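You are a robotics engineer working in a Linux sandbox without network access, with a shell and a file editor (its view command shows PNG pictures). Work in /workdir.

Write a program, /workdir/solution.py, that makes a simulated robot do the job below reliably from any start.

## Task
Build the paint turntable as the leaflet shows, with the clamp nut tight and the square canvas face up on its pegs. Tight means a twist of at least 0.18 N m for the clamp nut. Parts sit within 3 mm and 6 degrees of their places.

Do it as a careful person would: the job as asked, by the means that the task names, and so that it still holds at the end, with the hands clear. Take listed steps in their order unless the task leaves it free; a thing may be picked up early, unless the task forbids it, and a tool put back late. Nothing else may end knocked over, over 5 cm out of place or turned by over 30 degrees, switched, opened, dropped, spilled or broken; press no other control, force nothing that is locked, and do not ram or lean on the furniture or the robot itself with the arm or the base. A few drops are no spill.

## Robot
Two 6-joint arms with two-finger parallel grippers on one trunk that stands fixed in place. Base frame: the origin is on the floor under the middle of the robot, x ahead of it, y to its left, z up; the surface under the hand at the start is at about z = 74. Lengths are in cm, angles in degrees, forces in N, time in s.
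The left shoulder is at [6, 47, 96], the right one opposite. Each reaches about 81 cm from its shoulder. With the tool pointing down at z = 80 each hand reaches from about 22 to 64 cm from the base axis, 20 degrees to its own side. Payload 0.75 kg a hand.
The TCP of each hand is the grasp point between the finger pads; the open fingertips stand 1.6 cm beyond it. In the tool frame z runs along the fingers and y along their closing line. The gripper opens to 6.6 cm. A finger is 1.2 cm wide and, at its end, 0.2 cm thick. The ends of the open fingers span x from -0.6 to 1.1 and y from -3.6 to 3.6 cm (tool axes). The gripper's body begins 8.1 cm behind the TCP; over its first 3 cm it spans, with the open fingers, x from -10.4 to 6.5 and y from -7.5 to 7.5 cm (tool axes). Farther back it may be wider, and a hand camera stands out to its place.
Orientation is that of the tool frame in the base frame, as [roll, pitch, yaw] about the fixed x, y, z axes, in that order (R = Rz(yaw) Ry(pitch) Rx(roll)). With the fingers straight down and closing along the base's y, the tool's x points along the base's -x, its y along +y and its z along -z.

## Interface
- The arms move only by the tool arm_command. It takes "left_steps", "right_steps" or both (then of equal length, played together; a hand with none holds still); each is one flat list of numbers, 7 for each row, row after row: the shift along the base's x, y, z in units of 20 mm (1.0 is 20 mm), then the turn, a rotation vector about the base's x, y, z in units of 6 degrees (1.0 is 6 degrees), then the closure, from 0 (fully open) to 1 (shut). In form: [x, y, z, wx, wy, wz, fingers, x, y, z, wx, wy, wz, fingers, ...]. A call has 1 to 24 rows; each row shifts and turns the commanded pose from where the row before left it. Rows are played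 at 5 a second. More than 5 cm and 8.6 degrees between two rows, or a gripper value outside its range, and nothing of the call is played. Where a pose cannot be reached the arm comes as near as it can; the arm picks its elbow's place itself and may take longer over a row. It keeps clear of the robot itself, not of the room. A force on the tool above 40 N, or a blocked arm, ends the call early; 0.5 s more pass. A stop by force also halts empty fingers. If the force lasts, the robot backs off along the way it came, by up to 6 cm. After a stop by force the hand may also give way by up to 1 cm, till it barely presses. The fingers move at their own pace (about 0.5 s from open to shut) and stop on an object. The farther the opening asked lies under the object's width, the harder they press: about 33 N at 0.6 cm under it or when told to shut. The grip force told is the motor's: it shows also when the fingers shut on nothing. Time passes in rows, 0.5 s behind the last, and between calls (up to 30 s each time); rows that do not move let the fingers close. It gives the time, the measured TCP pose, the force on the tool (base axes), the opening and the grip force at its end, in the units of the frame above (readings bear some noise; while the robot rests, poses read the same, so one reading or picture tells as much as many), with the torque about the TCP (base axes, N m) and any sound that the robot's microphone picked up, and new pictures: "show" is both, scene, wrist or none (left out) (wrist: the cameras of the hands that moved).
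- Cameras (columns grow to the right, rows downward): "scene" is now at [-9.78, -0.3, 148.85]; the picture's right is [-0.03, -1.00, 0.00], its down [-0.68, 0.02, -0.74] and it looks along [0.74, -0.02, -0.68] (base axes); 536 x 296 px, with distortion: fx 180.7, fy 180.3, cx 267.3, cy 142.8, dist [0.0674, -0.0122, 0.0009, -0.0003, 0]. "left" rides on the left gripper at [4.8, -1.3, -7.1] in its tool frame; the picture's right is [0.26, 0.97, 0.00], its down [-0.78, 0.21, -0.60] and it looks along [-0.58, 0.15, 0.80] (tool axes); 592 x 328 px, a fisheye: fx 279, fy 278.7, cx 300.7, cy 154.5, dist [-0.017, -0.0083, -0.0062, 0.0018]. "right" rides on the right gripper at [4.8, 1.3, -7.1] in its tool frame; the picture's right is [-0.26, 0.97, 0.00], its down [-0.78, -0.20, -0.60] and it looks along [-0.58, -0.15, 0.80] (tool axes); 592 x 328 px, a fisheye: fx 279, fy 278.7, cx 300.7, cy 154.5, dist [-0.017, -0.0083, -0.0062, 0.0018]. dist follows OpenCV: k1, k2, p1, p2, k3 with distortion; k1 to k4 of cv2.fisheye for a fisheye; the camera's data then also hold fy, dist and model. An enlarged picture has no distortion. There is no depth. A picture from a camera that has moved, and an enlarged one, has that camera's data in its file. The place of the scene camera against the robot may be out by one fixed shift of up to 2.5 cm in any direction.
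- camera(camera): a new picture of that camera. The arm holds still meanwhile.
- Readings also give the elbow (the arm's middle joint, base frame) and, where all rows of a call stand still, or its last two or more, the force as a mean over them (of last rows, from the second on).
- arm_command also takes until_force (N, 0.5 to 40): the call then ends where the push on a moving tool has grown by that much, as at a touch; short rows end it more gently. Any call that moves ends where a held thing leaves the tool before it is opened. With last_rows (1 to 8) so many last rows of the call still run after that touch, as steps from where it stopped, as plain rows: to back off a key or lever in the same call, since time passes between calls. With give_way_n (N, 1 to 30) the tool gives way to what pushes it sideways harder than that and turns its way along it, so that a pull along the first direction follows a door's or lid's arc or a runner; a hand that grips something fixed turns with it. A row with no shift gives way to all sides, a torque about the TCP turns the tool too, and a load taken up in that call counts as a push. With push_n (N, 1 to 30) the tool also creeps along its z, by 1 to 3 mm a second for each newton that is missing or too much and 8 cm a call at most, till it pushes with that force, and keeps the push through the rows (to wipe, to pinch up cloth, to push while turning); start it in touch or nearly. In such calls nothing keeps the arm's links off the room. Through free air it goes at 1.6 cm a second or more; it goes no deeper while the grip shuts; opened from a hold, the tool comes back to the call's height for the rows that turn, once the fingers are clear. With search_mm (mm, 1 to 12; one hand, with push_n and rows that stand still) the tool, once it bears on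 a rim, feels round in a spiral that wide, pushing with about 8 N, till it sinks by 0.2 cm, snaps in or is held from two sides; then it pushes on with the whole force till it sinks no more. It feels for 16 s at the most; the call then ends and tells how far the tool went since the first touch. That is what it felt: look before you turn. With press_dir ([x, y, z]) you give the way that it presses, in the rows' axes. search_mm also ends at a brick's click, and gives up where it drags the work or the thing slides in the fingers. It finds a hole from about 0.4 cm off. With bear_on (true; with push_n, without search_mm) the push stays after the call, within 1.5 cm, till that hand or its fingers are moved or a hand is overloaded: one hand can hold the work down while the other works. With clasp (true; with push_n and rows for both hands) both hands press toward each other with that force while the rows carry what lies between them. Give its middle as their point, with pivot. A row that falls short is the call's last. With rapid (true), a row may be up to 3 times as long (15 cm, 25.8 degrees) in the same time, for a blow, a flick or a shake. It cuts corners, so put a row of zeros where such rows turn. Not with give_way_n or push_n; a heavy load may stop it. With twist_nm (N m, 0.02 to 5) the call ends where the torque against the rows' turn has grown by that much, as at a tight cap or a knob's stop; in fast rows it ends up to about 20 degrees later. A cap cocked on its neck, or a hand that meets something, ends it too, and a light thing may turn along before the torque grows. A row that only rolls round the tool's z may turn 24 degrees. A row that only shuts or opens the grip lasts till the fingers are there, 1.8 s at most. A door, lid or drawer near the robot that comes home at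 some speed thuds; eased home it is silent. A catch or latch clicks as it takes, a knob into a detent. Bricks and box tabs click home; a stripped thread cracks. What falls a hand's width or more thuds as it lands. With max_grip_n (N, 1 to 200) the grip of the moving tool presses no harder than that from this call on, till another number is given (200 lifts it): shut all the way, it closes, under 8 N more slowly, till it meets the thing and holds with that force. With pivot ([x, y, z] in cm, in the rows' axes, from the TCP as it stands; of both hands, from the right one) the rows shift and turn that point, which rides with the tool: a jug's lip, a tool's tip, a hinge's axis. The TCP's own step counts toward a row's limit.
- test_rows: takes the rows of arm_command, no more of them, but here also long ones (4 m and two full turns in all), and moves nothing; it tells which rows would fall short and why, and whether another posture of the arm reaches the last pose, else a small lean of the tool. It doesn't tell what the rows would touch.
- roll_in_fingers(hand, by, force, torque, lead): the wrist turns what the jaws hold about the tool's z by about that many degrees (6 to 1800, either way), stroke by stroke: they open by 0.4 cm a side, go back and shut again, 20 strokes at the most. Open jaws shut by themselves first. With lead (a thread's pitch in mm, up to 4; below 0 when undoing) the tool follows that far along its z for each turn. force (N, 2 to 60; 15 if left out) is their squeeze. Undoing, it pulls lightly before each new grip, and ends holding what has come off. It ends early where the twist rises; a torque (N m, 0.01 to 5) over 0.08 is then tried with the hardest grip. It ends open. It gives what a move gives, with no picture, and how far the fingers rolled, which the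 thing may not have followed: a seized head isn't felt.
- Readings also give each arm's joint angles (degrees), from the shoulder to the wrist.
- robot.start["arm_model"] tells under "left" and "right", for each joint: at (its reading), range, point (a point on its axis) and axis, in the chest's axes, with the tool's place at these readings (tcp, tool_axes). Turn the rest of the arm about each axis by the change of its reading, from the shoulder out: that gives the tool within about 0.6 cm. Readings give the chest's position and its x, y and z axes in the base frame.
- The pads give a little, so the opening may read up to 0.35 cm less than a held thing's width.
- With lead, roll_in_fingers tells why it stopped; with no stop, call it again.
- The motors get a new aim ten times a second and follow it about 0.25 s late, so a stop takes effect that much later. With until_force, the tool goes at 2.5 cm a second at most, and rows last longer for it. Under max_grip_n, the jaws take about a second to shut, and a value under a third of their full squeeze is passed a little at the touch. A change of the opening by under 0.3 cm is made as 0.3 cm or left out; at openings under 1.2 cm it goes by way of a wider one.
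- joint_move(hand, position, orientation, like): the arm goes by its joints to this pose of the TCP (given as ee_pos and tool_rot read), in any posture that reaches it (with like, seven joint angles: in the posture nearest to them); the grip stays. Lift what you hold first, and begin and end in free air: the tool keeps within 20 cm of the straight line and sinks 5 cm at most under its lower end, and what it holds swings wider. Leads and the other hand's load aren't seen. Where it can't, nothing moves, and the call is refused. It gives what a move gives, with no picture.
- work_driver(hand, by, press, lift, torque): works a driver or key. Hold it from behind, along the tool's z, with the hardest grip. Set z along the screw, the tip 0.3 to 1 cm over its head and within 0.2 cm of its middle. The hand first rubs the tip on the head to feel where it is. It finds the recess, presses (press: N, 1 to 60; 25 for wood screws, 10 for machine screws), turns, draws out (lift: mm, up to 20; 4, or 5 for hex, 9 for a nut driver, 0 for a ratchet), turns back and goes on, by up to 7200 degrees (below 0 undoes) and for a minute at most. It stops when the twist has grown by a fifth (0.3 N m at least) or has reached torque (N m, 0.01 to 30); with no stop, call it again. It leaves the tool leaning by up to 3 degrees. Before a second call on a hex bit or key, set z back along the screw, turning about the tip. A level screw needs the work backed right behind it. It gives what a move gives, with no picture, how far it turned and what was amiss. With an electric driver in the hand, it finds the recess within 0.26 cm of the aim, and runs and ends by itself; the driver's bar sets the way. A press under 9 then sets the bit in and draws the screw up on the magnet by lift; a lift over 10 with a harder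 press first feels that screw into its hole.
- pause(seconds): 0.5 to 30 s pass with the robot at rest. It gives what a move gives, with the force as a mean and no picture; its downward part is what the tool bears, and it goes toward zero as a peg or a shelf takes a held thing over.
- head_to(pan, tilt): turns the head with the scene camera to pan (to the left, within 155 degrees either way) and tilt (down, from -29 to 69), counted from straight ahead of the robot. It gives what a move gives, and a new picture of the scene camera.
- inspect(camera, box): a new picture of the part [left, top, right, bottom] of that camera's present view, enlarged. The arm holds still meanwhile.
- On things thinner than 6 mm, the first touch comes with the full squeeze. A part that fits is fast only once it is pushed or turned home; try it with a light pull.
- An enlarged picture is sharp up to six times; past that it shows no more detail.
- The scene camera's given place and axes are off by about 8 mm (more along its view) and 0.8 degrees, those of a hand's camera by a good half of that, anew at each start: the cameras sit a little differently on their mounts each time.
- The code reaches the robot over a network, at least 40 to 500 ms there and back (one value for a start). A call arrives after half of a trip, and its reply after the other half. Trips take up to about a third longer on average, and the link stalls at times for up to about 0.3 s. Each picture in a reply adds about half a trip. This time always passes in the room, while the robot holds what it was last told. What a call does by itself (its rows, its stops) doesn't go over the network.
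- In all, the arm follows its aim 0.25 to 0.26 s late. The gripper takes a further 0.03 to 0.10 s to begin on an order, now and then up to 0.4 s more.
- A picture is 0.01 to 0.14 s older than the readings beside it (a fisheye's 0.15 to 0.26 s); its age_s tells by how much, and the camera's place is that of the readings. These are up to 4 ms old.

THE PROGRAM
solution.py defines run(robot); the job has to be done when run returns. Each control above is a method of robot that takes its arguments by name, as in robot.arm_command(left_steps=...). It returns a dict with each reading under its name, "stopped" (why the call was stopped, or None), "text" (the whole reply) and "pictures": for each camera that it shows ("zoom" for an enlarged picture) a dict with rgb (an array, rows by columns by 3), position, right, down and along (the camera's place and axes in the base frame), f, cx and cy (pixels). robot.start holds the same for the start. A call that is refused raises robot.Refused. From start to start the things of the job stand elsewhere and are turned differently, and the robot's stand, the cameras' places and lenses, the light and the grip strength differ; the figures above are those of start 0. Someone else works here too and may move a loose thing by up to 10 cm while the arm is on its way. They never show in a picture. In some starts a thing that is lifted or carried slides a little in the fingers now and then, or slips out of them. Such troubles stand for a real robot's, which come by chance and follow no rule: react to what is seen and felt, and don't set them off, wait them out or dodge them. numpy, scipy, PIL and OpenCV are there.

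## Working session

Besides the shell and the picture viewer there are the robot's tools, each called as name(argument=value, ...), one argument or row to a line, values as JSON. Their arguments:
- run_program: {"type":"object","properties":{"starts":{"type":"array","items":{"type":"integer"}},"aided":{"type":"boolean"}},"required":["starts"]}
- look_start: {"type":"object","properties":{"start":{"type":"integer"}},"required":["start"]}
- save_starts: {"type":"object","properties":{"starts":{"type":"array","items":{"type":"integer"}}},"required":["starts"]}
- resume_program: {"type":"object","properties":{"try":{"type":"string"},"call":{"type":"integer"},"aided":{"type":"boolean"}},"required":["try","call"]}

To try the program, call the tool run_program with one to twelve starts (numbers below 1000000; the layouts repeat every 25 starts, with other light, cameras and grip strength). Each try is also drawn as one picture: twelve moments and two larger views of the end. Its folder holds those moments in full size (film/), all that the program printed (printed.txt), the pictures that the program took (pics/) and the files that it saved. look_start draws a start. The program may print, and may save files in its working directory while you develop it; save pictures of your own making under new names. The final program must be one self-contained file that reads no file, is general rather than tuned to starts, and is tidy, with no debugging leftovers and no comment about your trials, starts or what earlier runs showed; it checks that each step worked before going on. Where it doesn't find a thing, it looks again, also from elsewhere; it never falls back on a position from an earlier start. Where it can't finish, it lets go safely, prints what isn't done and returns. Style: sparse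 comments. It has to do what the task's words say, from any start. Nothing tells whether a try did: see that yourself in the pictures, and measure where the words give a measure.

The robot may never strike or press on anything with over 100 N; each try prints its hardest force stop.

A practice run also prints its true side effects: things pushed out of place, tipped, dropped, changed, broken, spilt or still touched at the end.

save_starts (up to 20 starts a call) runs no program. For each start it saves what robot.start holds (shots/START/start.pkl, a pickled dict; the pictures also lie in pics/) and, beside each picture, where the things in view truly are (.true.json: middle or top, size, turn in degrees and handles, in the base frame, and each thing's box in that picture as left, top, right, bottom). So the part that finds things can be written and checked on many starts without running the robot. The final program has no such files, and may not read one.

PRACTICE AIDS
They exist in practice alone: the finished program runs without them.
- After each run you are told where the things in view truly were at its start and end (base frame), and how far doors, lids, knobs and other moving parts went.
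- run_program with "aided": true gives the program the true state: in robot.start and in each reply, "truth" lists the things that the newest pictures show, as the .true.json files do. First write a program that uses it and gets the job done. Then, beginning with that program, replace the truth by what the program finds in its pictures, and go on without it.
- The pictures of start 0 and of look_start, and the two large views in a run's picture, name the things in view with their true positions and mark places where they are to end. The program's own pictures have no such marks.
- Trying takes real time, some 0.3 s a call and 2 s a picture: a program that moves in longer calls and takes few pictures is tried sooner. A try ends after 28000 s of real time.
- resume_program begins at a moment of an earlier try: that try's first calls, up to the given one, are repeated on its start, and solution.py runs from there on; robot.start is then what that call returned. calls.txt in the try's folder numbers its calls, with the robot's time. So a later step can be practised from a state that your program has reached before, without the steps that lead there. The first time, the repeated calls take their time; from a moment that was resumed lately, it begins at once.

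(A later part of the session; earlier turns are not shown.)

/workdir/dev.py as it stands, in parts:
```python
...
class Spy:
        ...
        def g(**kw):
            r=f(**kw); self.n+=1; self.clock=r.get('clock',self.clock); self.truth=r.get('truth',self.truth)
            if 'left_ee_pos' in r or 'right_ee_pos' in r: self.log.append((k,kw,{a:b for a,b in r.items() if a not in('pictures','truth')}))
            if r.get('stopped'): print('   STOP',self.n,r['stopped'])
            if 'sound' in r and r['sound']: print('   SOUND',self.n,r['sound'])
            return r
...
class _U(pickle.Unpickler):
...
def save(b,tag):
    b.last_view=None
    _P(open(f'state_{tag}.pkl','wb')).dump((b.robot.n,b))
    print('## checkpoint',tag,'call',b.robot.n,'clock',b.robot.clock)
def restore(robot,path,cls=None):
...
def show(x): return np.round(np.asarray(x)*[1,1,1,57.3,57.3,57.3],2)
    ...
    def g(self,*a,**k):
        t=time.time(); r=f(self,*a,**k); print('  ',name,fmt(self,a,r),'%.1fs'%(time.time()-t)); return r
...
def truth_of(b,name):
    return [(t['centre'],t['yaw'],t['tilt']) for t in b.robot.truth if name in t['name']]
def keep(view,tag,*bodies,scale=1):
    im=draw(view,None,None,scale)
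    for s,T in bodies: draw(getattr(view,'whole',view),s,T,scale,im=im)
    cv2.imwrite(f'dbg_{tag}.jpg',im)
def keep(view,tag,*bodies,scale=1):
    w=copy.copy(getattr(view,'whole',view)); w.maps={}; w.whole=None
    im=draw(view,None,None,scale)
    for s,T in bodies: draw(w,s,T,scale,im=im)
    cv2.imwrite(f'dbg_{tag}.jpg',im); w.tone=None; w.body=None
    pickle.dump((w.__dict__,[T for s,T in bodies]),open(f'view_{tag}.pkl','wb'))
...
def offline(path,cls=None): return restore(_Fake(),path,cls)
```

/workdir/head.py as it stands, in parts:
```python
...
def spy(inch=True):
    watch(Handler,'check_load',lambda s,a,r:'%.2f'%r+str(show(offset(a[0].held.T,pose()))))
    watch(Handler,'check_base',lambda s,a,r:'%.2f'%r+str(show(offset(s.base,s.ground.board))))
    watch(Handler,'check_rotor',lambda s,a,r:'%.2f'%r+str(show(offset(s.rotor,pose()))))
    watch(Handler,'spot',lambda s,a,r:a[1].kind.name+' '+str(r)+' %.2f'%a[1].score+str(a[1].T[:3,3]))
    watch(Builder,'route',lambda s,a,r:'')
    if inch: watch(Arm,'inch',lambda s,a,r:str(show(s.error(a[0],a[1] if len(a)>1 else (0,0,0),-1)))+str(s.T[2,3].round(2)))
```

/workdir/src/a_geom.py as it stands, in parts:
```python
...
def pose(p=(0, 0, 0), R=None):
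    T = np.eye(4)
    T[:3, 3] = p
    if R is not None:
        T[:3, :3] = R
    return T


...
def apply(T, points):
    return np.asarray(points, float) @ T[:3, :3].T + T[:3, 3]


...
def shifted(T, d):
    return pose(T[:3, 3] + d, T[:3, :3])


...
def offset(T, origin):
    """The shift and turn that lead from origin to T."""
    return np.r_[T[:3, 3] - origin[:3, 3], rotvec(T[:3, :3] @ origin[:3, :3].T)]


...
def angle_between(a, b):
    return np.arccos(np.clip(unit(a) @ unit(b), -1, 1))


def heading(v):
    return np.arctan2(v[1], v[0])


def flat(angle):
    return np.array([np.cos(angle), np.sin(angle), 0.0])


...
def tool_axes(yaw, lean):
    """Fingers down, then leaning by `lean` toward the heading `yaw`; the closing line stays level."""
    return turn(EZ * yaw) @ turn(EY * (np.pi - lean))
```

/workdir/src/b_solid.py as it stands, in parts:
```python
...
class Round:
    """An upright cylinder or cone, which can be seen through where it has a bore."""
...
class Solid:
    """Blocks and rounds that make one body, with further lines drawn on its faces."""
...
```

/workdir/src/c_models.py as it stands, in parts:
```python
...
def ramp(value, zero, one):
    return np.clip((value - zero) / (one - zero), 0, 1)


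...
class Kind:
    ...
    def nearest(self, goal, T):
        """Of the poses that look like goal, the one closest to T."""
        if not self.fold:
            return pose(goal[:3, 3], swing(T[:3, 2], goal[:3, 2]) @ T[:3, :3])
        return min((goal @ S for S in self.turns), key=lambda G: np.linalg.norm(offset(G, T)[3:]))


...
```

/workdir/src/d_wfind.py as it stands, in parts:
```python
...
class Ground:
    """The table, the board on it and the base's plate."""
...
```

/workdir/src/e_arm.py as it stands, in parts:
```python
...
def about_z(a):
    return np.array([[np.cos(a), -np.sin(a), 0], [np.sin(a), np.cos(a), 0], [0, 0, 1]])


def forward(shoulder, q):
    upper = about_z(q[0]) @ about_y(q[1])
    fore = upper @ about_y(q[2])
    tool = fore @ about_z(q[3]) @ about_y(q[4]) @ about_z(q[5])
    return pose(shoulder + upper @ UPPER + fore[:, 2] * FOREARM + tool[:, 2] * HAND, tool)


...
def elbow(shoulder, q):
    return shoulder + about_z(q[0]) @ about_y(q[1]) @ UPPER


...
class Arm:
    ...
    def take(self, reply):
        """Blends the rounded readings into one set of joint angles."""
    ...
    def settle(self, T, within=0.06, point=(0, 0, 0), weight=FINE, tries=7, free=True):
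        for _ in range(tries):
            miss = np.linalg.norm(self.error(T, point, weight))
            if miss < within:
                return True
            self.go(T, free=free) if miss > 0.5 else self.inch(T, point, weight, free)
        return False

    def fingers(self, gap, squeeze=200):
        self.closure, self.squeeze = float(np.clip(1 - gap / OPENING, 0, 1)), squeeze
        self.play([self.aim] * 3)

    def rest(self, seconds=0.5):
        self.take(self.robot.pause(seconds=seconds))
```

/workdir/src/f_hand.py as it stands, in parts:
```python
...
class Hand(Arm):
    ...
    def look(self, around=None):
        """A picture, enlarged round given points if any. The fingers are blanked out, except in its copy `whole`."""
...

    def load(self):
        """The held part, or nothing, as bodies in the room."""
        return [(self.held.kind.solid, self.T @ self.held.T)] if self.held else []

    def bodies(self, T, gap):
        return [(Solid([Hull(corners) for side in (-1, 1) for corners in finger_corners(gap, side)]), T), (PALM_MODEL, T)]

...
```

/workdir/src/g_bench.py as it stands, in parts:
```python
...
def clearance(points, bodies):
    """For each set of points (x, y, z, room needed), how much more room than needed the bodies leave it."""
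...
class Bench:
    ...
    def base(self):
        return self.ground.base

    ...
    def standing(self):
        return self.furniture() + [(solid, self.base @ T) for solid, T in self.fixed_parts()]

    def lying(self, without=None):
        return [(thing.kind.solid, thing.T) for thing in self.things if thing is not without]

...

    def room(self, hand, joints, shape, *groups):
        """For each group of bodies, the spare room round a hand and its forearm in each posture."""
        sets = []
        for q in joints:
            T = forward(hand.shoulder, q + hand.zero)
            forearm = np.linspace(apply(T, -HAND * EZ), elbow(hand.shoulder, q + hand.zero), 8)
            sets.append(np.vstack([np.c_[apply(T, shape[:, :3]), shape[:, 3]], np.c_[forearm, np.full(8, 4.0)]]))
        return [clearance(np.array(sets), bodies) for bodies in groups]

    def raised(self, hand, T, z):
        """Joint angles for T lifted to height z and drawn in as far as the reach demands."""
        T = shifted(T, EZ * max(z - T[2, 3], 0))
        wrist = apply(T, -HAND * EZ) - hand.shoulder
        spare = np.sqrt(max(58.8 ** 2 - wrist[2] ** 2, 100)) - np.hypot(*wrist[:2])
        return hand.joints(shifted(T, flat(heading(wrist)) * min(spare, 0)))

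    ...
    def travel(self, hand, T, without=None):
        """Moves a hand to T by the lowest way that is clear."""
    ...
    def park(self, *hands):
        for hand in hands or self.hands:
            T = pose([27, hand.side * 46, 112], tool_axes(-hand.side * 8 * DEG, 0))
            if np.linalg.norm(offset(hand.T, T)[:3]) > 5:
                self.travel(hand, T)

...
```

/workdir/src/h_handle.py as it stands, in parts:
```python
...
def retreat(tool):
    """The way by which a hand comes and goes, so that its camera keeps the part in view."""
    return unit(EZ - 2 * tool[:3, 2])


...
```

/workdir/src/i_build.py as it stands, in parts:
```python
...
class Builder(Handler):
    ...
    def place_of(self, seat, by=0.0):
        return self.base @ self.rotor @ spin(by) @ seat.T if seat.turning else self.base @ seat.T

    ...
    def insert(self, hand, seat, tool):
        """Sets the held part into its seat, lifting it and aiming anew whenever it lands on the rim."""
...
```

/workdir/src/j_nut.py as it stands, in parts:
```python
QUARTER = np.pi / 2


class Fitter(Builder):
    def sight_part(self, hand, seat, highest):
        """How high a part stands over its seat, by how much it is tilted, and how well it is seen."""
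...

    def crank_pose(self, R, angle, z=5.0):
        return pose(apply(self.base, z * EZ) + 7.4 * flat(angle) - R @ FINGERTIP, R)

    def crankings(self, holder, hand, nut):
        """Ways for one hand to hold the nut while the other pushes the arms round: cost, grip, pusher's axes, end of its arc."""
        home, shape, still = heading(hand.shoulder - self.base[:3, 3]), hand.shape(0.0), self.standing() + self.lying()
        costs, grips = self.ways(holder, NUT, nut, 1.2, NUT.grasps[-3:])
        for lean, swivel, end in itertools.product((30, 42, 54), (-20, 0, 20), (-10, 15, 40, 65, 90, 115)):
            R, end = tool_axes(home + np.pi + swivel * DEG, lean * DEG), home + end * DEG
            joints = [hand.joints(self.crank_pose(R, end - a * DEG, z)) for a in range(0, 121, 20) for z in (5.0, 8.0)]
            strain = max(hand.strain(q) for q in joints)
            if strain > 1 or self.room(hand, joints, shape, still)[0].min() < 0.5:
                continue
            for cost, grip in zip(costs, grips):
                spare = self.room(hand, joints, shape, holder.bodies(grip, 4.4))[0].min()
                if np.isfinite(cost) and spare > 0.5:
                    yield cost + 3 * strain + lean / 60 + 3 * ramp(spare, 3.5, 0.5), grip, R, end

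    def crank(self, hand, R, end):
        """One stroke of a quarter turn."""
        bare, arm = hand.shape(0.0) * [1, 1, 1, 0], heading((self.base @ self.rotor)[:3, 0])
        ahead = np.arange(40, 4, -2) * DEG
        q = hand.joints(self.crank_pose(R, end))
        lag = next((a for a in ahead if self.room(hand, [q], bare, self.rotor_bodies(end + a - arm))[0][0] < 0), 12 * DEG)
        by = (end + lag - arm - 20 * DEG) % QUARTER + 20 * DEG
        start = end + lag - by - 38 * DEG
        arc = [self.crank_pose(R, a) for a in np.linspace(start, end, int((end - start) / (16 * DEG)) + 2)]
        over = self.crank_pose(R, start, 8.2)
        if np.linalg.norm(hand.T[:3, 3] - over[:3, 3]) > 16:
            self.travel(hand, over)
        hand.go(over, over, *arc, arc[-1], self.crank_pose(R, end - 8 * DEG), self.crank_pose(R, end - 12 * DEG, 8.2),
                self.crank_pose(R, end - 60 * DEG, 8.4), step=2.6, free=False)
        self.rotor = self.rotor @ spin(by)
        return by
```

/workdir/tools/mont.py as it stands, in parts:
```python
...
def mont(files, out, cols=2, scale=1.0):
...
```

```bash
cd /workdir && python - <<'EOF'
p='/workdir/src/g_bench.py'; s=open(p).read()
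old=s[s.index('    def room(self'):s.index('    def raised(')]
new='''    def room(self, hand, joints, shape, *groups):
        """For each group of bodies, the spare room round a hand and its forearm in each posture."""
        points = hand.sweep(joints, shape)
        return [clearance(points, bodies) for bodies in groups]

'''
s=s.replace(old,new); open(p,'w').write(s)
p='/workdir/src/f_hand.py'; s=open(p).read()
s=s.replace('''    def load(self):''','''    def sweep(self, joints, shape):
        """The points of a shape and of the forearm in each posture."""
        sets = []
        for q in joints:
            T = forward(self.shoulder, q + self.zero)
            forearm = np.linspace(apply(T, -HAND * EZ), elbow(self.shoulder, q + self.zero), 8)
            sets.append(np.vstack([np.c_[apply(T, shape[:, :3]), shape[:, 3]], np.c_[forearm, np.full(8, 4.0)]]))
        return np.array(sets)

    def load(self):''')
open(p,'w').write(s)
p='/workdir/src/j_nut.py'; s=open(p).read()
old=s[s.index('    def crankings('):s.index('    def crank(self')]
new='''    def crankings(self, holder, hand, nut):
        """Ways for one hand to hold the nut while the other pushes the arms round: cost, grip, pusher's axes, end of its arc."""
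        still, grips, pushes = self.standing() + self.lying(), [], []
        for G, S in itertools.product(NUT.grasps[-4:], NUT.turns):
            joints = [holder.joints(shifted(nut @ S @ G, way)) for way in (0 * EZ, 4 * EZ)]
            strain = max(holder.strain(q) for q in joints)
            if strain < 1 and self.room(holder, joints, holder.shape(4.4), still + [(SWEPT_MODEL, self.base)])[0].min() > 0.05:
                grips.append((2 * strain, nut @ S @ G))
        home, shape = heading(hand.shoulder - self.base[:3, 3]), hand.shape(0.0)
        for lean, swivel, roll, end in itertools.product((20, 30, 40), (-25, 0, 25), (0, -90, 90, -130, 130), (0, 25, 50, 75, 100)):
            R, end = tool_axes(home + np.pi + swivel * DEG, lean * DEG) @ about_z(roll * DEG), home + end * DEG
            joints = [hand.joints(self.crank_pose(R, end - a * DEG, z)) for a in range(0, 121, 30) for z in (5.0, 8.0)]
            strain = max(hand.strain(q) for q in joints)
            if strain < 1:
                pushes.append((2 * strain, R, end, joints))
        for cost, R, end, joints in sorted(pushes, key=first)[:90]:
            points = hand.sweep(joints, shape)
            if clearance(points, still).min() > 0.5:
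                for more, grip in sorted(grips, key=first)[:24]:
                    spare = clearance(points, holder.bodies(grip, 4.4)).min()
                    if spare > 0.5:
                        yield cost + more + 3 * ramp(spare, 3.5, 0.5), grip, R, end

'''
s=s.replace(old,new).replace("QUARTER = np.pi / 2\n","QUARTER = np.pi / 2\nSWEPT_MODEL = Solid([Round(HUB_SEAT + FLANGE, HUB_SEAT + FLANGE + ARM_HEIGHT, ARM_HALF + 0.2)])\n"); open(p,'w').write(s)
EOF
cat > tmp/t1.py <<'EOF'
import sys; sys.path.insert(0,'/workdir')
from dev import *
b=offline('runs/047_start0/state_nuton.pkl',Fitter)
for bx,by in ((45.8,-4),(55.8,-4),(40.8,-4),(45.8,-14),(55.8,-14),(60.8,-4)):
    mv=pose([bx-b.base[0,3],by-b.base[1,3],0]); b.ground=Ground(mv@b.ground.board); b.leaflet=mv@b.leaflet
    for t in b.things: t.T=mv@t.T
    nut=shifted(b.place_of(NUT_SEAT),0.0*EZ)
    for ho,h in ((b.right,b.left),(b.left,b.right)):
        t=time.time()
        o=sorted(b.crankings(ho,h,nut),key=first)
        print(bx,by,ho.name,len(o),[(round(c,2),round(np.degrees(angle_between(g[:3,2],-EZ))),round(np.degrees(heading(g[:3,2]))),round(np.degrees(angle_between(R[:,2],-EZ))),round(np.degrees(heading(R[:,2]))),round(np.degrees(heading(-R[:,0]))),round(np.degrees(e))) for c,g,R,e in o[:3]],round(time.time()-t,1))
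EOF
python tmp/t1.py | sed 's/np.float64//g'
```

```text
45.8 -4 right 117 [((2.36), 50, 103, 30, -27, -153, 178), ((2.39), 50, 103, 20, -52, 180, 178), ((2.47), 50, 103, 30, -77, 13, 178)] 6.5
45.8 -4 left 2 [((2.97), 50, -92, 20, 22, -68, -58), ((3.92), 50, -92, 30, 22, 148, -58)] 4.4
55.8 -4 right 56 [((4.05), 50, 73, 40, -71, 52, 184), ((4.26), 50, 73, 40, -71, -161, 184), ((4.35), 42, 73, 40, -71, 52, 184)] 2.0
55.8 -4 left 0 [] 1.3
40.8 -4 right 136 [((2.03), 50, 118, 20, -56, -146, 199), ((2.07), 50, 118, 20, -56, 73, 174), ((2.08), 50, 118, 20, -31, 59, 174)] 5.9
40.8 -4 left 8 [((2.57), 50, -92, 20, 26, -64, -54), ((2.82), 50, -107, 20, 26, -64, -54), ((3.39), 50, -107, 20, 51, 141, -54)] 4.2
45.8 -14 right 80 [((3.41), 42, 103, 40, -57, -180, 173), ((3.45), 42, 103, 40, -57, 66, 173), ((3.53), 42, 103, 40, -57, -147, 173)] 1.2
45.8 -14 left 1 [((5.38), 50, -77, 20, 40, -50, -40)] 1.0
55.8 -14 right 0 [] 0.3
55.8 -14 left 0 [] 0.5
60.8 -4 right 0 [] 0.2
60.8 -4 left 0 [] 0.4
```

```bash
cd /workdir && sed -i 's/def crank_pose(self, R, angle, z=5.0)/def crank_pose(self, R, angle, z=5.3)/; s/for z in (5.0, 8.0)\]/for z in (5.3, 8.0)]/; s/itertools.product((20, 30, 40), (-25, 0, 25)/itertools.product((20, 30, 40, 48, 55), (-25, -10, 10, 25)/' src/j_nut.py && python tmp/t1.py | sed 's/np.float64//g' | grep right
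cat > solution.py <<'EOF'
import sys; sys.path.insert(0,'/workdir')
from head import *
def run(robot):
    b=restore(robot,'/workdir/runs/047_start0/state_nuton.pkl',Fitter); spy(False)
    r=b.sight_part(b.left,NUT_SEAT,1.2); print('part',r); keep(b.last_view,'nut0',(NUT_MODEL,b.last_T))
    nut=shifted(b.place_of(NUT_SEAT),EZ*r[0])
    cost,grip,R,end=min(b.crankings(b.right,b.left,b.place_of(NUT_SEAT)),key=first)
    ho,h=b.right,b.left
    G=inv(b.place_of(NUT_SEAT))@grip
    b.park(h)
    ho.closure=1-4.6/OPENING
    b.travel(ho,shifted(grip,EZ*r[0]+5*retreat(grip)))
    r=b.sight_part(ho,NUT_SEAT,1.2); print('part',r); keep(b.last_view,'nut1',(NUT_MODEL,b.last_T))
    grip=pose(b.place_of(NUT_SEAT)[:3,3]+G[:3,3]@b.rotor[:3,:3].T@b.base[:3,:3].T+EZ*r[0],grip[:3,:3])
    ho.go(grip,step=1.5); ho.settle(grip,0.1); ho.fingers(0); print(ho.gap,ho.grip_force)
    save(b,'gripped')
    h.closure=1.0
    for k in range(8):
        by=b.crank(h,R,end)
        ho.look()
        print(b.robot.n,round(b.robot.clock),round(np.degrees(by)),truth_of(b,'nut'),truth_of(b,'hub'),h.reply['right_wrist_torque'],h.reply['right_contact_force'],h.reply['right_finger_gap'],h.reply['right_joint angles'])
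    save(b,'cranked')
EOF
```

```text
45.8 -4 right 109 [((2.3), 50, 88, 55, -77, 39, 153), ((2.32), 50, 103, 30, -77, 49, 178), ((2.44), 50, 103, 30, -77, 13, 178)] 5.8
55.8 -4 right 136 [((3.45), 50, 73, 48, -71, 49, 184), ((3.55), 50, 73, 48, -21, -140, 184), ((3.68), 50, 73, 48, -71, 19, 184)] 3.9
40.8 -4 right 121 [((2.05), 50, 103, 20, -81, -171, 174), ((2.07), 50, 103, 20, -31, 59, 174), ((2.08), 50, 118, 20, -46, -174, 199)] 5.9
45.8 -14 right 184 [((3.0), 42, 118, 48, -32, -151, 173), ((3.12), 42, 118, 48, -32, -122, 173), ((3.21), 34, 118, 55, -82, 162, 173)] 2.5
55.8 -14 right 0 [] 0.5
60.8 -4 right 1 [((5.8), 50, 73, 48, -18, -137, 187)] 0.5
```

resume_program(
  try="047_start0",
  call=344,
  aided=true,
)

```text
start 0: the program ran to its end; ended at 632 s after 26 calls; force stops 0; side effects: spin nut is still touched; picture: runs/048_start0/film.png
truly, at the start (base frame, cm): thrust bearing middle [30.4, 17.9, 75.4], turned 171.0 degrees; turntable hub middle [40.3, 24.5, 77.5], turned -90.0 degrees; turntable arm middle [51.3, 28.6, 75.5], turned -80.0 degrees; turntable arm middle [56.8, 26.0, 75.5], turned -90.0 degrees; thick washer middle [43.8, 15.3, 75.1], turned 20.0 degrees; canvas peg middle [40.2, 19.5, 77.0], turned -88.0 degrees; canvas peg middle [61.5, 31.9, 77.0], turned -167.0 degrees; canvas peg middle [48.7, 14.2, 77.0], turned -155.0 degrees; canvas peg middle [29.1, 27.6, 77.0], turned 117.0 degrees; square canvas middle [45.8, -41.6, 82.5], turned -90.0 degrees; splash wall middle [45.8, -21.9, 80.4], turned 0.0 degrees; splash wall middle [45.8, -26.4, 80.4], turned 0.0 degrees; splash wall middle [45.8, -30.9, 80.4], turned 0.0 degrees; splash wall middle [45.8, -35.4, 80.4], turned 0.0 degrees; clamp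 nut middle [63.6, 27.0, 75.2], turned 63.0 degrees; turntable base middle [45.8, -4.0, 77.2], turned -90.0 degrees
truly, at the end (base frame, cm): thrust bearing middle [45.8, -4.0, 77.2], turned 135.0 degrees; turntable hub middle [45.8, -4.0, 80.4], turned 71.0 degrees; turntable arm middle [45.8, -4.0, 80.8], turned 165.0 degrees; turntable arm middle [45.8, -4.0, 80.8], turned -105.0 degrees; thick washer middle [45.8, -4.0, 81.7], turned -111.0 degrees; canvas peg middle [40.2, 19.5, 77.0], turned -88.0 degrees; canvas peg middle [61.5, 31.9, 77.0], turned -167.0 degrees; canvas peg middle [48.7, 14.2, 77.0], turned -156.0 degrees; canvas peg middle [29.1, 27.6, 77.0], turned 117.0 degrees; square canvas middle [45.8, -41.6, 82.5], turned -90.0 degrees; splash wall middle [45.8, -21.8, 80.4], turned 0.0 degrees; splash wall middle [45.8, -26.3, 80.4], turned 0.0 degrees; splash wall middle [45.8, -30.8, 80.4], turned 0.0 degrees; splash wall middle [45.8, -35.3, 80.4], turned 0.0 degrees; clamp nut middle [45.8, -4.0, 83.1], turned 13.0 degrees; turntable base middle [45.8, -4.0, 77.2], turned -90.0 degrees
   check_base 0.65[ 0.11 -0.1   0.26 -0.   -0.14 -0.38] 0.4s
   check_rotor 0.58[ 0.09 -0.02  2.85  0.11  0.12 27.31] 0.5s
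part (np.float64(0.7970248087140703), np.float64(0.021674185574981155), np.float64(0.5389742196328057))
   check_base 0.73[-0.02 -0.17  0.21 -0.42 -0.17  0.04] 0.3s
   check_rotor 0.55[ 0.04  0.15  2.8   0.16 -0.37 26.55] 0.5s
part (np.float64(0.7749229780952192), np.float64(0.014237452336223443), np.float64(0.49413863768862476))
3.0 33.2
## checkpoint gripped call 353 clock 580.6
356 590 48 [([45.8, -4.0, 83.3], 13.0, 0)] [([45.8, -4.0, 80.4], 161.0, 0)] [-0.03, 0.03, -0.06] [-0.2, -0.4, -0.1] 3.0 [35.8, 40.0, 0.0, 86.6, 67.0, 41.8, -102.0]
358 596 90 [([45.8, -4.0, 83.3], 13.0, 0)] [([45.8, -4.0, 80.4], -108.0, 0)] [-0.01, 0.03, 0.0] [0.1, -0.7, -1.0] 3.0 [35.8, 40.1, 0.0, 86.5, 66.9, 41.8, -102.0]
360 602 90 [([45.8, -4.0, 83.2], 13.0, 0)] [([45.8, -4.0, 80.4], -18.0, 0)] [-0.03, 0.02, 0.0] [-0.5, -1.7, 0.0] 3.0 [35.8, 40.1, 0.0, 86.5, 66.9, 41.8, -102.0]
362 608 90 [([45.8, -4.0, 83.2], 13.0, 0)] [([45.8, -4.0, 80.4], 72.0, 0)] [-0.01, 0.04, 0.03] [-0.7, -0.1, 0.7] 3.0 [35.8, 40.1, 0.0, 86.5, 66.9, 41.8, -102.1]
364 614 90 [([45.8, -4.0, 83.2], 13.0, 0)] [([45.8, -4.0, 80.4], 162.0, 0)] [0.02, -0.03, 0.04] [-0.1, 0.1, 0.3] 3.0 [35.8, 40.1, 0.0, 86.5, 66.9, 41.8, -102.1]
366 620 90 [([45.8, -4.0, 83.1], 13.0, 0)] [([45.8, -4.0, 80.4], -108.0, 0)] [-0.01, 0.01, 0.01] [-0.1, 0.7, 0.4] 3.0 [35.8, 40.2, 0.0, 86.5, 66.9, 41.8, -102.1]
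368 626 90 [([45.8, -4.0, 83.1], 13.0, 0)] [([45.8, -4.0, 80.4], -18.0, 0)] [0.02, -0.03, -0.02] [-1.1, 0.5, 0.4] 3.0 [35.8, 40.2, 0.0, 86.5, 66.9, 41.8, -102.2]
370 632 90 [([45.8, -4.0, 83.1], 13.0, 0)] [([45.8, -4.0, 80.4], 71.0, 0)] [0.05, -0.02, 0.05] [1.0, 1.2, -1.0] 3.0 [35.8, 40.2, 0.0, 86.6, 66.9, 41.8, -102.3]
## checkpoint cranked call 370 clock 631.7
```

```bash
cd /workdir
cat > solution.py <<'EOF'
import sys; sys.path.insert(0,'/workdir')
from head import *
def run(robot):
    b=restore(robot,'/workdir/runs/048_start0/state_cranked.pkl',Fitter)
    ho,h=b.right,b.left
    R=h.T[:3,:3]; end=heading(apply(h.T,FINGERTIP)-b.base[:3,3])+60*DEG
    for n in range(6):
        ho.fingers(4.4); ho.rest()
        r=b.sight_part(ho,NUT_SEAT,1.2); print('part',np.round(r,3),np.degrees(heading(b.rotor[:3,0]))); keep(b.last_view,f'nut{n}',(NUT_MODEL,b.last_T))
        G=NUT.grasps[-1]
        grip=NUT.nearest(shifted(b.place_of(NUT_SEAT),EZ*(r[0]-0.06)),ho.T@inv(G))@G
        ho.settle(grip,0.1); ho.fingers(0); q0=ho.read; T0=ho.T
        if n==3: save(b,'three')
        for k in range(4):
            by=b.crank(h,R,end)
            ho.take(h.reply)
            ho.look()
            print(b.robot.n,round(b.robot.clock),round(np.degrees(by)),[t[0][2:]+[t[1]] for t in truth_of(b,'nut')+truth_of(b,'hub')],h.reply['right_wrist_torque'],h.reply['right_finger_gap'],np.degrees(ho.read-q0),show(offset(ho.T,T0)))
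    save(b,'cranked')
    ho.fingers(4.4); ho.rest()
    r=b.sight_part(ho,NUT_SEAT,1.2); print('part',np.round(r,3)); keep(b.last_view,f'nutend',(NUT_MODEL,b.last_T))
EOF
```

```text
(no output)
```

resume_program(
  try="048_start0",
  call=370,
  aided=true,
)

```text
start 0: the program ran to its end; ended at 815 s after 84 calls; force stops 0; side effects: none; picture: runs/049_start0/film.png
truly, at the start (base frame, cm): thrust bearing middle [30.4, 17.9, 75.4], turned 171.0 degrees; turntable hub middle [40.3, 24.5, 77.5], turned -90.0 degrees; turntable arm middle [51.3, 28.6, 75.5], turned -80.0 degrees; turntable arm middle [56.8, 26.0, 75.5], turned -90.0 degrees; thick washer middle [43.8, 15.3, 75.1], turned 20.0 degrees; canvas peg middle [40.2, 19.5, 77.0], turned -88.0 degrees; canvas peg middle [61.5, 31.9, 77.0], turned -167.0 degrees; canvas peg middle [48.7, 14.2, 77.0], turned -155.0 degrees; canvas peg middle [29.1, 27.6, 77.0], turned 117.0 degrees; square canvas middle [45.8, -41.6, 82.5], turned -90.0 degrees; splash wall middle [45.8, -21.9, 80.4], turned 0.0 degrees; splash wall middle [45.8, -26.4, 80.4], turned 0.0 degrees; splash wall middle [45.8, -30.9, 80.4], turned 0.0 degrees; splash wall middle [45.8, -35.4, 80.4], turned 0.0 degrees; clamp nut middle [63.6, 27.0, 75.2], turned 63.0 degrees; turntable base middle [45.8, -4.0, 77.2], turned -90.0 degrees
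truly, at the end (base frame, cm): thrust bearing middle [45.8, -4.0, 77.2], turned 135.0 degrees; turntable hub middle [45.8, -4.1, 80.3], turned 148.0 degrees; turntable arm middle [45.8, -4.1, 80.8], turned -119.0 degrees; turntable arm middle [45.8, -4.1, 80.8], turned -28.0 degrees; thick washer middle [45.8, -4.1, 81.6], turned -34.0 degrees; canvas peg middle [40.2, 19.5, 77.0], turned -88.0 degrees; canvas peg middle [61.5, 31.9, 77.0], turned -167.0 degrees; canvas peg middle [48.7, 14.2, 77.0], turned -156.0 degrees; canvas peg middle [29.1, 27.6, 77.0], turned 117.0 degrees; square canvas middle [45.8, -41.6, 82.5], turned -90.0 degrees; splash wall middle [45.8, -21.8, 80.4], turned 0.0 degrees; splash wall middle [45.8, -26.3, 80.4], turned 0.0 degrees; splash wall middle [45.8, -30.8, 80.4], turned 0.0 degrees; splash wall middle [45.8, -35.3, 80.4], turned 0.0 degrees; clamp nut middle [45.8, -4.1, 82.5], turned 24.0 degrees; turntable base middle [45.8, -4.1, 77.2], turned -90.0 degrees
.303092150951503
404 704 89 [[82.8, 13.0], [80.4, 162.0]] [-0.02, 0.01, -0.02] 3.0 [ 0.02  0.06 -0.12 -0.2   0.08  0.11] [-0.01  0.02 -0.02 -0.07 -0.01  0.13]
406 710 90 [[82.8, 13.0], [80.4, -108.0]] [-0.05, 0.0, 0.0] 3.0 [ 0.04  0.06 -0.15 -0.3   0.09  0.19] [-0.02  0.03 -0.02 -0.12 -0.01  0.15]
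408 716 90 [[82.8, 13.0], [80.4, -16.0]] [-0.02, -0.04, -0.03] 3.0 [-0.01  0.15 -0.24 -0.3   0.19  0.19] [ 0.01  0.02 -0.04 -0.09  0.04  0.2 ]
410 722 90 [[82.8, 13.0], [80.4, 73.0]] [-0.04, -0.04, 0.0] 3.0 [ 0.02  0.15 -0.24 -0.32  0.19  0.19] [-0.02  0.03 -0.06 -0.11  0.05  0.22]
part [0.17 0.   0.74] -13.404662513499286
## checkpoint three call 415 clock 727.6
417 733 90 [[82.7, 13.0], [80.4, 163.0]] [0.06, -0.01, 0.06] 3.0 [ 0.05  0.   -0.01 -0.18 -0.02  0.12] [-0.04  0.01 -0.03 -0.12 -0.01  0.06]
419 739 90 [[82.6, 13.0], [80.4, -107.0]] [0.1, -0.01, 0.05] 3.0 [ 0.08 -0.01  0.03 -0.15 -0.13 -0.07] [-0.04  0.02 -0.04 -0.14 -0.19  0.12]
421 745 90 [[82.6, 13.0], [80.4, -17.0]] [-0.02, -0.01, 0.02] 3.0 [-0.   -0.04  0.26  0.53 -0.16 -0.78] [-0.02 -0.01 -0.03  0.16 -0.27  0.07]
423 751 90 [[82.6, 13.0], [80.4, 72.0]] [0.08, -0.05, 0.01] 3.0 [ 0.06 -0.04  0.3   0.63 -0.22 -0.98] [-0.06  0.03 -0.04  0.17 -0.39  0.15]
part [0.06 0.01 0.75] -14.367658745309837
431 764 91 [[82.6, 14.0], [80.4, 132.0]] [0.03, -0.02, 0.01] 3.0 [-0.01  0.02 -0.12 -0.2   0.19 -0.11] [-0.02  0.01  0.02 -0.04 -0.13  0.32]
433 770 90 [[82.6, 14.0], [80.4, 133.0]] [0.0, 0.01, 0.03] 3.0 [ 0.03  0.08 -0.21 -0.21  0.18 -0.11] [-0.02  0.06  0.01 -0.03 -0.17  0.36]
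435 776 90 [[82.6, 15.0], [80.4, 134.0]] [0.09, -0.02, 0.01] 3.0 [ 0.05  0.11 -0.27 -0.21  0.21 -0.19] [-0.01  0.09  0.03  0.   -0.25  0.45]
437 782 90 [[82.6, 15.0], [80.4, 135.0]] [0.05, -0.04, 0.03] 3.0 [ 0.06  0.11 -0.29 -0.21  0.2  -0.21] [-0.01  0.1   0.03  0.   -0.28  0.47]
part [0.   0.   0.66] -13.762008144385621
444 794 90 [[82.6, 16.0], [80.4, 137.0]] [0.08, -0.1, 0.04] 3.0 [ 0.06  0.    0.05  0.33  0.05 -0.58] [-0.07  0.08  0.02  0.18 -0.21  0.27]
446 799 90 [[82.6, 17.0], [80.4, 140.0]] [0.07, -0.04, 0.01] 3.0 [ 0.05  0.    0.06  0.32  0.07 -0.48] [-0.07  0.07  0.02  0.18 -0.12  0.23]
448 805 90 [[82.6, 18.0], [80.4, 142.0]] [0.07, 0.0, 0.1] 3.04 [ 0.04  0.01  0.07  0.41  0.07 -0.4 ] [-0.07  0.07  0.02  0.23 -0.    0.11]
450 811 90 [[82.6, 24.0], [80.4, 148.0]] [0.09, 0.02, 0.1] 3.08 [ 0.02  0.    0.08  0.43  0.1  -0.39] [-0.06  0.06  0.03  0.25  0.03  0.09]
## checkpoint cranked call 450 clock 811.1
part [0.07 0.01 0.57]
```

```bash
cd /workdir && head -24 runs/049_start0/printed.txt; python -c "
from tools.mont import mont
mont(['runs/049_start0/dbg_nut0.jpg','runs/049_start0/dbg_nut3.jpg','runs/049_start0/dbg_nut5.jpg','runs/049_start0/dbg_nutend.jpg'],'tmp/m.png',2,1)"
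```

```text
part [0.55 0.01 0.71] -15.187759683688558
378 645 92 [[83.0, 13.0], [80.4, 164.0]] [0.01, -0.02, -0.03] 3.0 [-0.01  0.08 -0.12 -0.1   0.09 -0.01] [ 0.01  0.01 -0.02 -0.02 -0.03  0.13]
380 651 90 [[83.0, 13.0], [80.4, -105.0]] [-0.07, 0.0, -0.02] 3.0 [-0.01  0.14 -0.18 -0.11  0.11 -0.01] [ 0.02  0.03 -0.04 -0.02 -0.02  0.15]
382 657 90 [[83.0, 13.0], [80.4, -16.0]] [0.01, 0.0, -0.01] 3.0 [-0.01  0.18 -0.19 -0.11  0.12 -0.01] [ 0.01  0.02 -0.08 -0.04  0.01  0.15]
384 663 90 [[82.9, 13.0], [80.4, 74.0]] [0.02, 0.04, 0.04] 3.0 [-0.03  0.21 -0.17 -0.12  0.09 -0.  ] [ 0.02  0.   -0.12 -0.07  0.03  0.12]
part [0.43 0.   0.76] -12.344037889761845
391 674 87 [[82.9, 13.0], [80.3, 164.0]] [0.02, -0.02, 0.08] 3.0 [ 0.05  0.02  0.    0.   -0.02  0.01] [-0.03  0.03 -0.02 -0.01  0.01  0.03]
393 680 90 [[82.9, 13.0], [80.4, -108.0]] [0.02, 0.04, 0.06] 3.0 [ 0.07  0.    0.1   0.08 -0.13 -0.  ] [-0.04  0.02 -0.05 -0.03  0.04 -0.08]
395 686 90 [[82.8, 13.0], [80.4, -17.0]] [0.04, -0.04, 0.05] 3.0 [ 0.04  0.01  0.11  0.08 -0.11 -0.01] [-0.03 -0.01 -0.07 -0.04  0.06 -0.09]
397 692 90 [[82.8, 13.0], [80.4, 72.0]] [0.05, -0.02, 0.04] 3.0 [ 0.03  0.06  0.08  0.09 -0.11 -0.11] [-0.02 -0.01 -0.1  -0.05  0.   -0.04]
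part [0.3  0.   0.73] -14.303092150951503
404 704 89 [[82.8, 13.0], [80.4, 162.0]] [-0.02, 0.01, -0.02] 3.0 [ 0.02  0.06 -0.12 -0.2   0.08  0.11] [-0.01  0.02 -0.02 -0.07 -0.01  0.13]
406 710 90 [[82.8, 13.0], [80.4, -108.0]] [-0.05, 0.0, 0.0] 3.0 [ 0.04  0.06 -0.15 -0.3   0.09  0.19] [-0.02  0.03 -0.02 -0.12 -0.01  0.15]
408 716 90 [[82.8, 13.0], [80.4, -16.0]] [-0.02, -0.04, -0.03] 3.0 [-0.01  0.15 -0.24 -0.3   0.19  0.19] [ 0.01  0.02 -0.04 -0.09  0.04  0.2 ]
410 722 90 [[82.8, 13.0], [80.4, 73.0]] [-0.04, -0.04, 0.0] 3.0 [ 0.02  0.15 -0.24 -0.32  0.19  0.19] [-0.02  0.03 -0.06 -0.11  0.05  0.22]
part [0.17 0.   0.74] -13.404662513499286
## checkpoint three call 415 clock 727.6
417 733 90 [[82.7, 13.0], [80.4, 163.0]] [0.06, -0.01, 0.06] 3.0 [ 0.05  0.   -0.01 -0.18 -0.02  0.12] [-0.04  0.01 -0.03 -0.12 -0.01  0.06]
419 739 90 [[82.6, 13.0], [80.4, -107.0]] [0.1, -0.01, 0.05] 3.0 [ 0.08 -0.01  0.03 -0.15 -0.13 -0.07] [-0.04  0.02 -0.04 -0.14 -0.19  0.12]
421 745 90 [[82.6, 13.0], [80.4, -17.0]] [-0.02, -0.01, 0.02] 3.0 [-0.   -0.04  0.26  0.53 -0.16 -0.78] [-0.02 -0.01 -0.03  0.16 -0.27  0.07]
423 751 90 [[82.6, 13.0], [80.4, 72.0]] [0.08, -0.05, 0.01] 3.0 [ 0.06 -0.04  0.3   0.63 -0.22 -0.98] [-0.06  0.03 -0.04  0.17 -0.39  0.15]
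part [0.06 0.01 0.75] -14.367658745309837
431 764 91 [[82.6, 14.0], [80.4, 132.0]] [0.03, -0.02, 0.01] 3.0 [-0.01  0.02 -0.12 -0.2   0.19 -0.11] [-0.02  0.01  0.02 -0.04 -0.13  0.32]
433 770 90 [[82.6, 14.0], [80.4, 133.0]] [0.0, 0.01, 0.03] 3.0 [ 0.03  0.08 -0.21 -0.21  0.18 -0.11] [-0.02  0.06  0.01 -0.03 -0.17  0.36]
```

View /workdir/tmp/m.png

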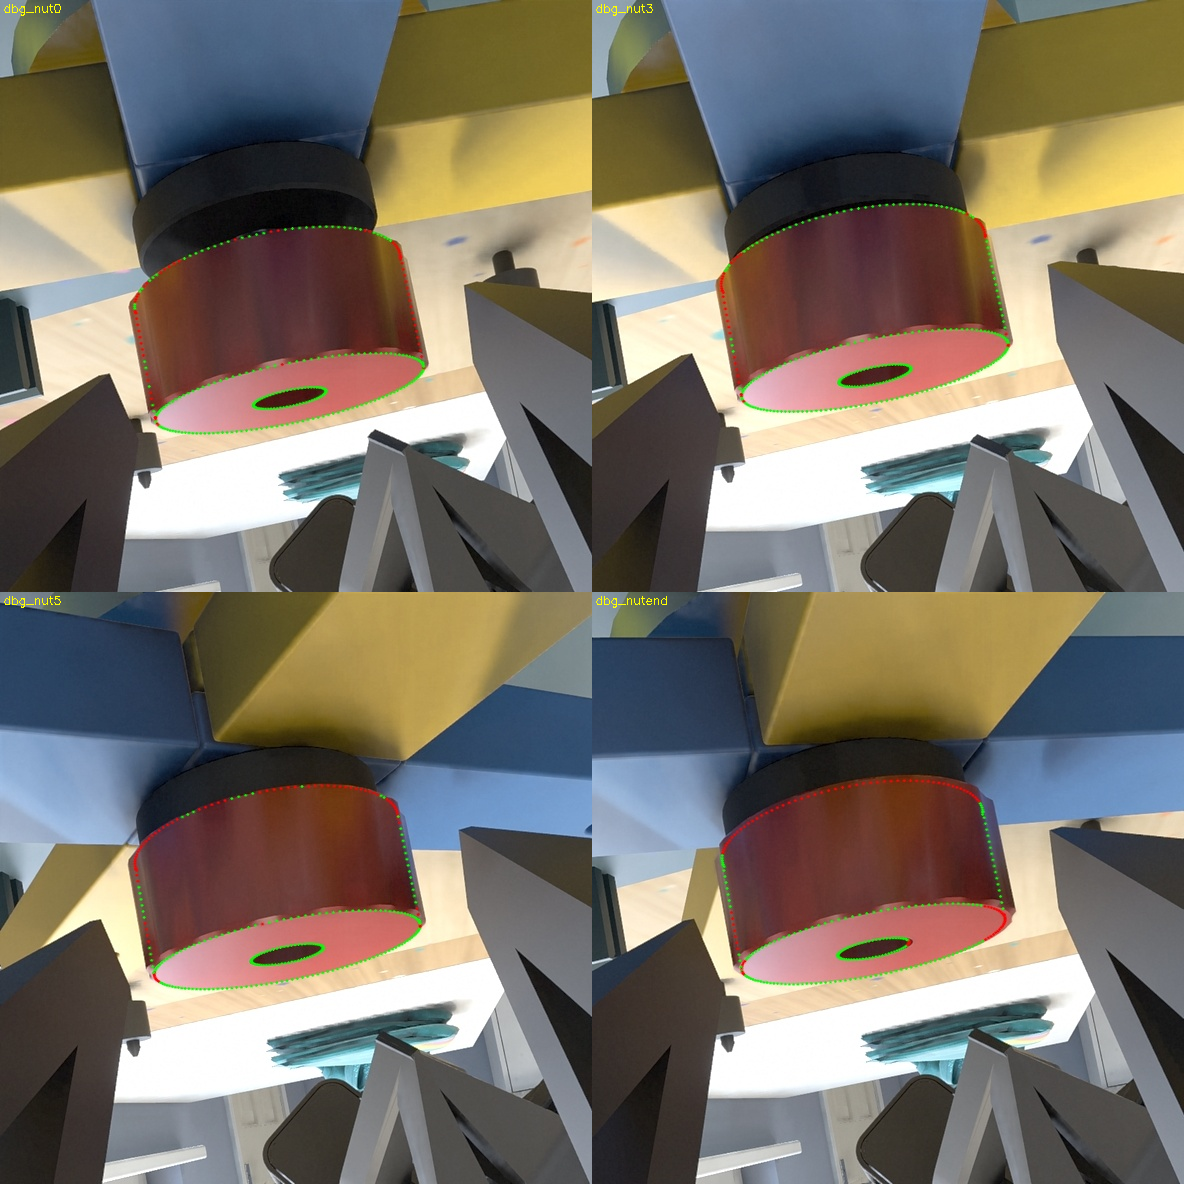

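```bash
cd /workdir
cat > solution.py <<'EOF'
import sys; sys.path.insert(0,'/workdir')
from head import *
def run(robot):
    b=restore(robot,'/workdir/runs/049_start0/state_three.pkl',Fitter)
    ho,h=b.right,b.left
    R=h.T[:3,:3]; end=heading(apply(h.T,FINGERTIP)-b.base[:3,3])+60*DEG
    for k in range(3): b.crank(h,R,end)
    ho.take(h.reply); q0=ho.read
    for n in range(2):
        h.go(b.crank_pose(R,end-120*DEG,8.2),b.crank_pose(R,end-120*DEG),free=False)
        for a in (range(-100,1,25) if n==0 else range(-100,1,6)):
            T=b.crank_pose(R,end+a*DEG)
            h.go(T,free=False,step=1.5); ho.take(h.reply); ho.look(); h.rest(); r=h.reply
            tip=apply(h.T,FINGERTIP)-b.base[:3,3]; t=flat(heading(tip)+np.pi/2)
            print(a,'hub,nut',[t[1] for t in truth_of(b,'hub')+truth_of(b,'nut')],'tip %.1f r%.2f z%.2f'%(np.degrees(heading(tip)),np.hypot(*tip[:2]),tip[2]),'F %.1f'%(np.array(r['left_contact_force'])@t),r['left_contact_force'],'M',r['right_wrist_torque'],r['right_contact_force'],r['right_finger_gap'],np.degrees(ho.read-q0)[3:],r.get('sound'))
            if n and a>-30 and abs(np.array(r['left_contact_force'])@t)>14: break
        h.go(b.crank_pose(R,end+(a-25)*DEG),b.crank_pose(R,end+(a-30)*DEG,8.2),free=False)
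    print(r['text'])
EOF
```

```text
(no output)
```

resume_program(
  try="049_start0",
  call=415,
  aided=true,
)

```text
start 0: the program ran to its end; ended at 825 s after 73 calls; force stops 0; side effects: spin nut is still touched; picture: runs/050_start0/film.png
truly, at the start (base frame, cm): thrust bearing middle [30.4, 17.9, 75.4], turned 171.0 degrees; turntable hub middle [40.3, 24.5, 77.5], turned -90.0 degrees; turntable arm middle [51.3, 28.6, 75.5], turned -80.0 degrees; turntable arm middle [56.8, 26.0, 75.5], turned -90.0 degrees; thick washer middle [43.8, 15.3, 75.1], turned 20.0 degrees; canvas peg middle [40.2, 19.5, 77.0], turned -88.0 degrees; canvas peg middle [61.5, 31.9, 77.0], turned -167.0 degrees; canvas peg middle [48.7, 14.2, 77.0], turned -155.0 degrees; canvas peg middle [29.1, 27.6, 77.0], turned 117.0 degrees; square canvas middle [45.8, -41.6, 82.5], turned -90.0 degrees; splash wall middle [45.8, -21.9, 80.4], turned 0.0 degrees; splash wall middle [45.8, -26.4, 80.4], turned 0.0 degrees; splash wall middle [45.8, -30.9, 80.4], turned 0.0 degrees; splash wall middle [45.8, -35.4, 80.4], turned 0.0 degrees; clamp nut middle [63.6, 27.0, 75.2], turned 63.0 degrees; turntable base middle [45.8, -4.0, 77.2], turned -90.0 degrees
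truly, at the end (base frame, cm): thrust bearing middle [45.8, -4.0, 77.2], turned 135.0 degrees; turntable hub middle [45.7, -4.1, 80.4], turned 133.0 degrees; turntable arm middle [45.7, -4.1, 80.9], turned -133.0 degrees; turntable arm middle [45.7, -4.1, 80.9], turned -43.0 degrees; thick washer middle [45.8, -4.2, 81.7], turned -50.0 degrees; canvas peg middle [40.2, 19.5, 77.0], turned -88.0 degrees; canvas peg middle [48.7, 14.2, 77.0], turned -156.0 degrees; canvas peg middle [29.1, 27.6, 77.0], turned 117.0 degrees; square canvas middle [45.8, -41.6, 82.5], turned -90.0 degrees; splash wall middle [45.8, -21.8, 80.4], turned 0.0 degrees; splash wall middle [45.8, -26.3, 80.4], turned 0.0 degrees; splash wall middle [45.8, -30.8, 80.4], turned 0.0 degrees; splash wall middle [45.8, -35.3, 80.4], turned 0.0 degrees; clamp nut middle [45.7, -4.1, 82.6], turned 15.0 degrees; turntable base middle [45.8, -4.1, 77.2], turned -90.0 degrees; turntable board middle [45.8, -4.0, 75.4], turned -90.0 degrees
e
-70 hub,nut [101.0, 13.0] tip 89.7 r7.51 z5.50 F -2.1 [2.1, -0.6, -1.8] M [0.0, -0.04, -0.01] [1.0, 1.9, 0.2] 3.0 [ 0.19 -0.1  -0.29] None
-64 hub,nut [105.0, 13.0] tip 95.1 r7.40 z5.69 F 0.1 [-0.1, -0.2, -0.8] M [0.03, -0.04, 0.0] [1.0, 1.1, 1.0] 3.0 [ 0.2  -0.12 -0.29] None
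-58 hub,nut [109.0, 14.0] tip 100.0 r7.51 z5.70 F -2.2 [2.3, -0.4, -0.5] M [0.03, -0.01, 0.06] [1.6, 1.0, -0.8] 3.0 [ 0.12 -0.11 -0.38] None
-52 hub,nut [113.0, 14.0] tip 104.8 r7.68 z5.55 F -0.9 [1.3, -1.2, -0.9] M [0.01, -0.1, 0.13] [0.9, 1.2, 0.5] 3.0 [ 0.12 -0.1  -0.98] None
-46 hub,nut [116.0, 14.0] tip 108.7 r7.71 z5.47 F -2.8 [3.6, -1.9, -1.0] M [0.03, -0.09, 0.17] [0.0, 1.3, 1.3] 3.0 [ 0.11 -0.09 -1.2 ] None
-40 hub,nut [119.0, 14.0] tip 112.3 r7.88 z5.21 F -4.1 [4.3, 0.3, -3.0] M [0.14, -0.06, 0.19] [-0.1, 1.0, -0.2] 3.0 [ 0.04 -0.1  -1.16] None
-34 hub,nut [121.0, 14.0] tip 113.8 r7.92 z5.40 F -2.3 [1.9, 1.4, -1.6] M [0.09, -0.01, 0.23] [0.1, 0.1, 0.9] 3.0 [ 0.11 -0.08 -1.1 ] None
-28 hub,nut [123.0, 14.0] tip 115.7 r7.65 z5.53 F -5.2 [5.2, 1.2, -1.4] M [0.05, -0.03, 0.25] [0.3, -0.4, 0.0] 3.0 [ 0.03 -0.01 -1.18] None
-22 hub,nut [126.0, 14.0] tip 118.3 r7.48 z5.42 F -5.1 [5.3, 1.0, -1.3] M [0.09, -0.02, 0.27] [-1.0, -1.6, -1.0] 3.0 [ 0.02 -0.01 -1.38] None
-16 hub,nut [128.0, 15.0] tip 120.6 r7.37 z5.35 F -5.2 [5.3, 1.3, -2.6] M [0.01, -0.02, 0.38] [-1.2, -0.6, 0.1] 3.0 [ 0.   -0.01 -1.4 ] None
-10 hub,nut [131.0, 15.0] tip 122.9 r7.15 z5.44 F -6.6 [4.9, 4.5, -1.7] M [0.02, 0.02, 0.42] [-1.3, -2.1, 0.5] 3.0 [ 0.    0.01 -1.49] None
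-4 hub,nut [134.0, 15.0] tip 125.5 r6.96 z5.40 F -7.8 [5.4, 5.9, -2.1] M [0.02, 0.0, 0.44] [0.3, -2.6, 0.3] 3.0 [-0.07  0.09 -1.47] None
clock: 822.6
left_ee_pos: [40.73, 2.72, 80.86]
left_tool_rot: [-134.9, -30.5, -138.1]
left_contact_force: [5.4, 5.9, -2.1]
left_mean force: [4.92, 5.39, -1.46]
left_wrist_torque: [0.12, -0.02, 0.11]
left_finger_gap: 0.0
left_gripper_force: 19.1
left_joint angles: [43.4, 37.6, 0.0, 102.8, 107.7, 25.9, -0.3]
left_elbow: [22.71, 31.19, 116.08]
right_ee_pos: [44.74, -4.01, 83.58]
right_tool_rot: [-179.0, 48.3, -88.2]
right_contact_force: [0.3, -2.6, 0.3]
right_mean force: [-1.01, -1.84, 0.05]
right_wrist_torque: [0.02, 0.0, 0.44]
right_finger_gap: 3.0
right_gripper_force: 32.8
right_joint angles: [35.9, 40.5, 0.0, 86.6, 66.0, 41.7, -103.2]
right_elbow: [25.4, -32.9, 114.99]
chest position: [0.01, 0.0, 95.99]
chest axes: [[1.0, 0.0, -0.0001], [0.0, 1.0, -0.0001], [0.0001, 0.0001, 1.0]]
head pan, tilt: [-0.1, 45.9]
```

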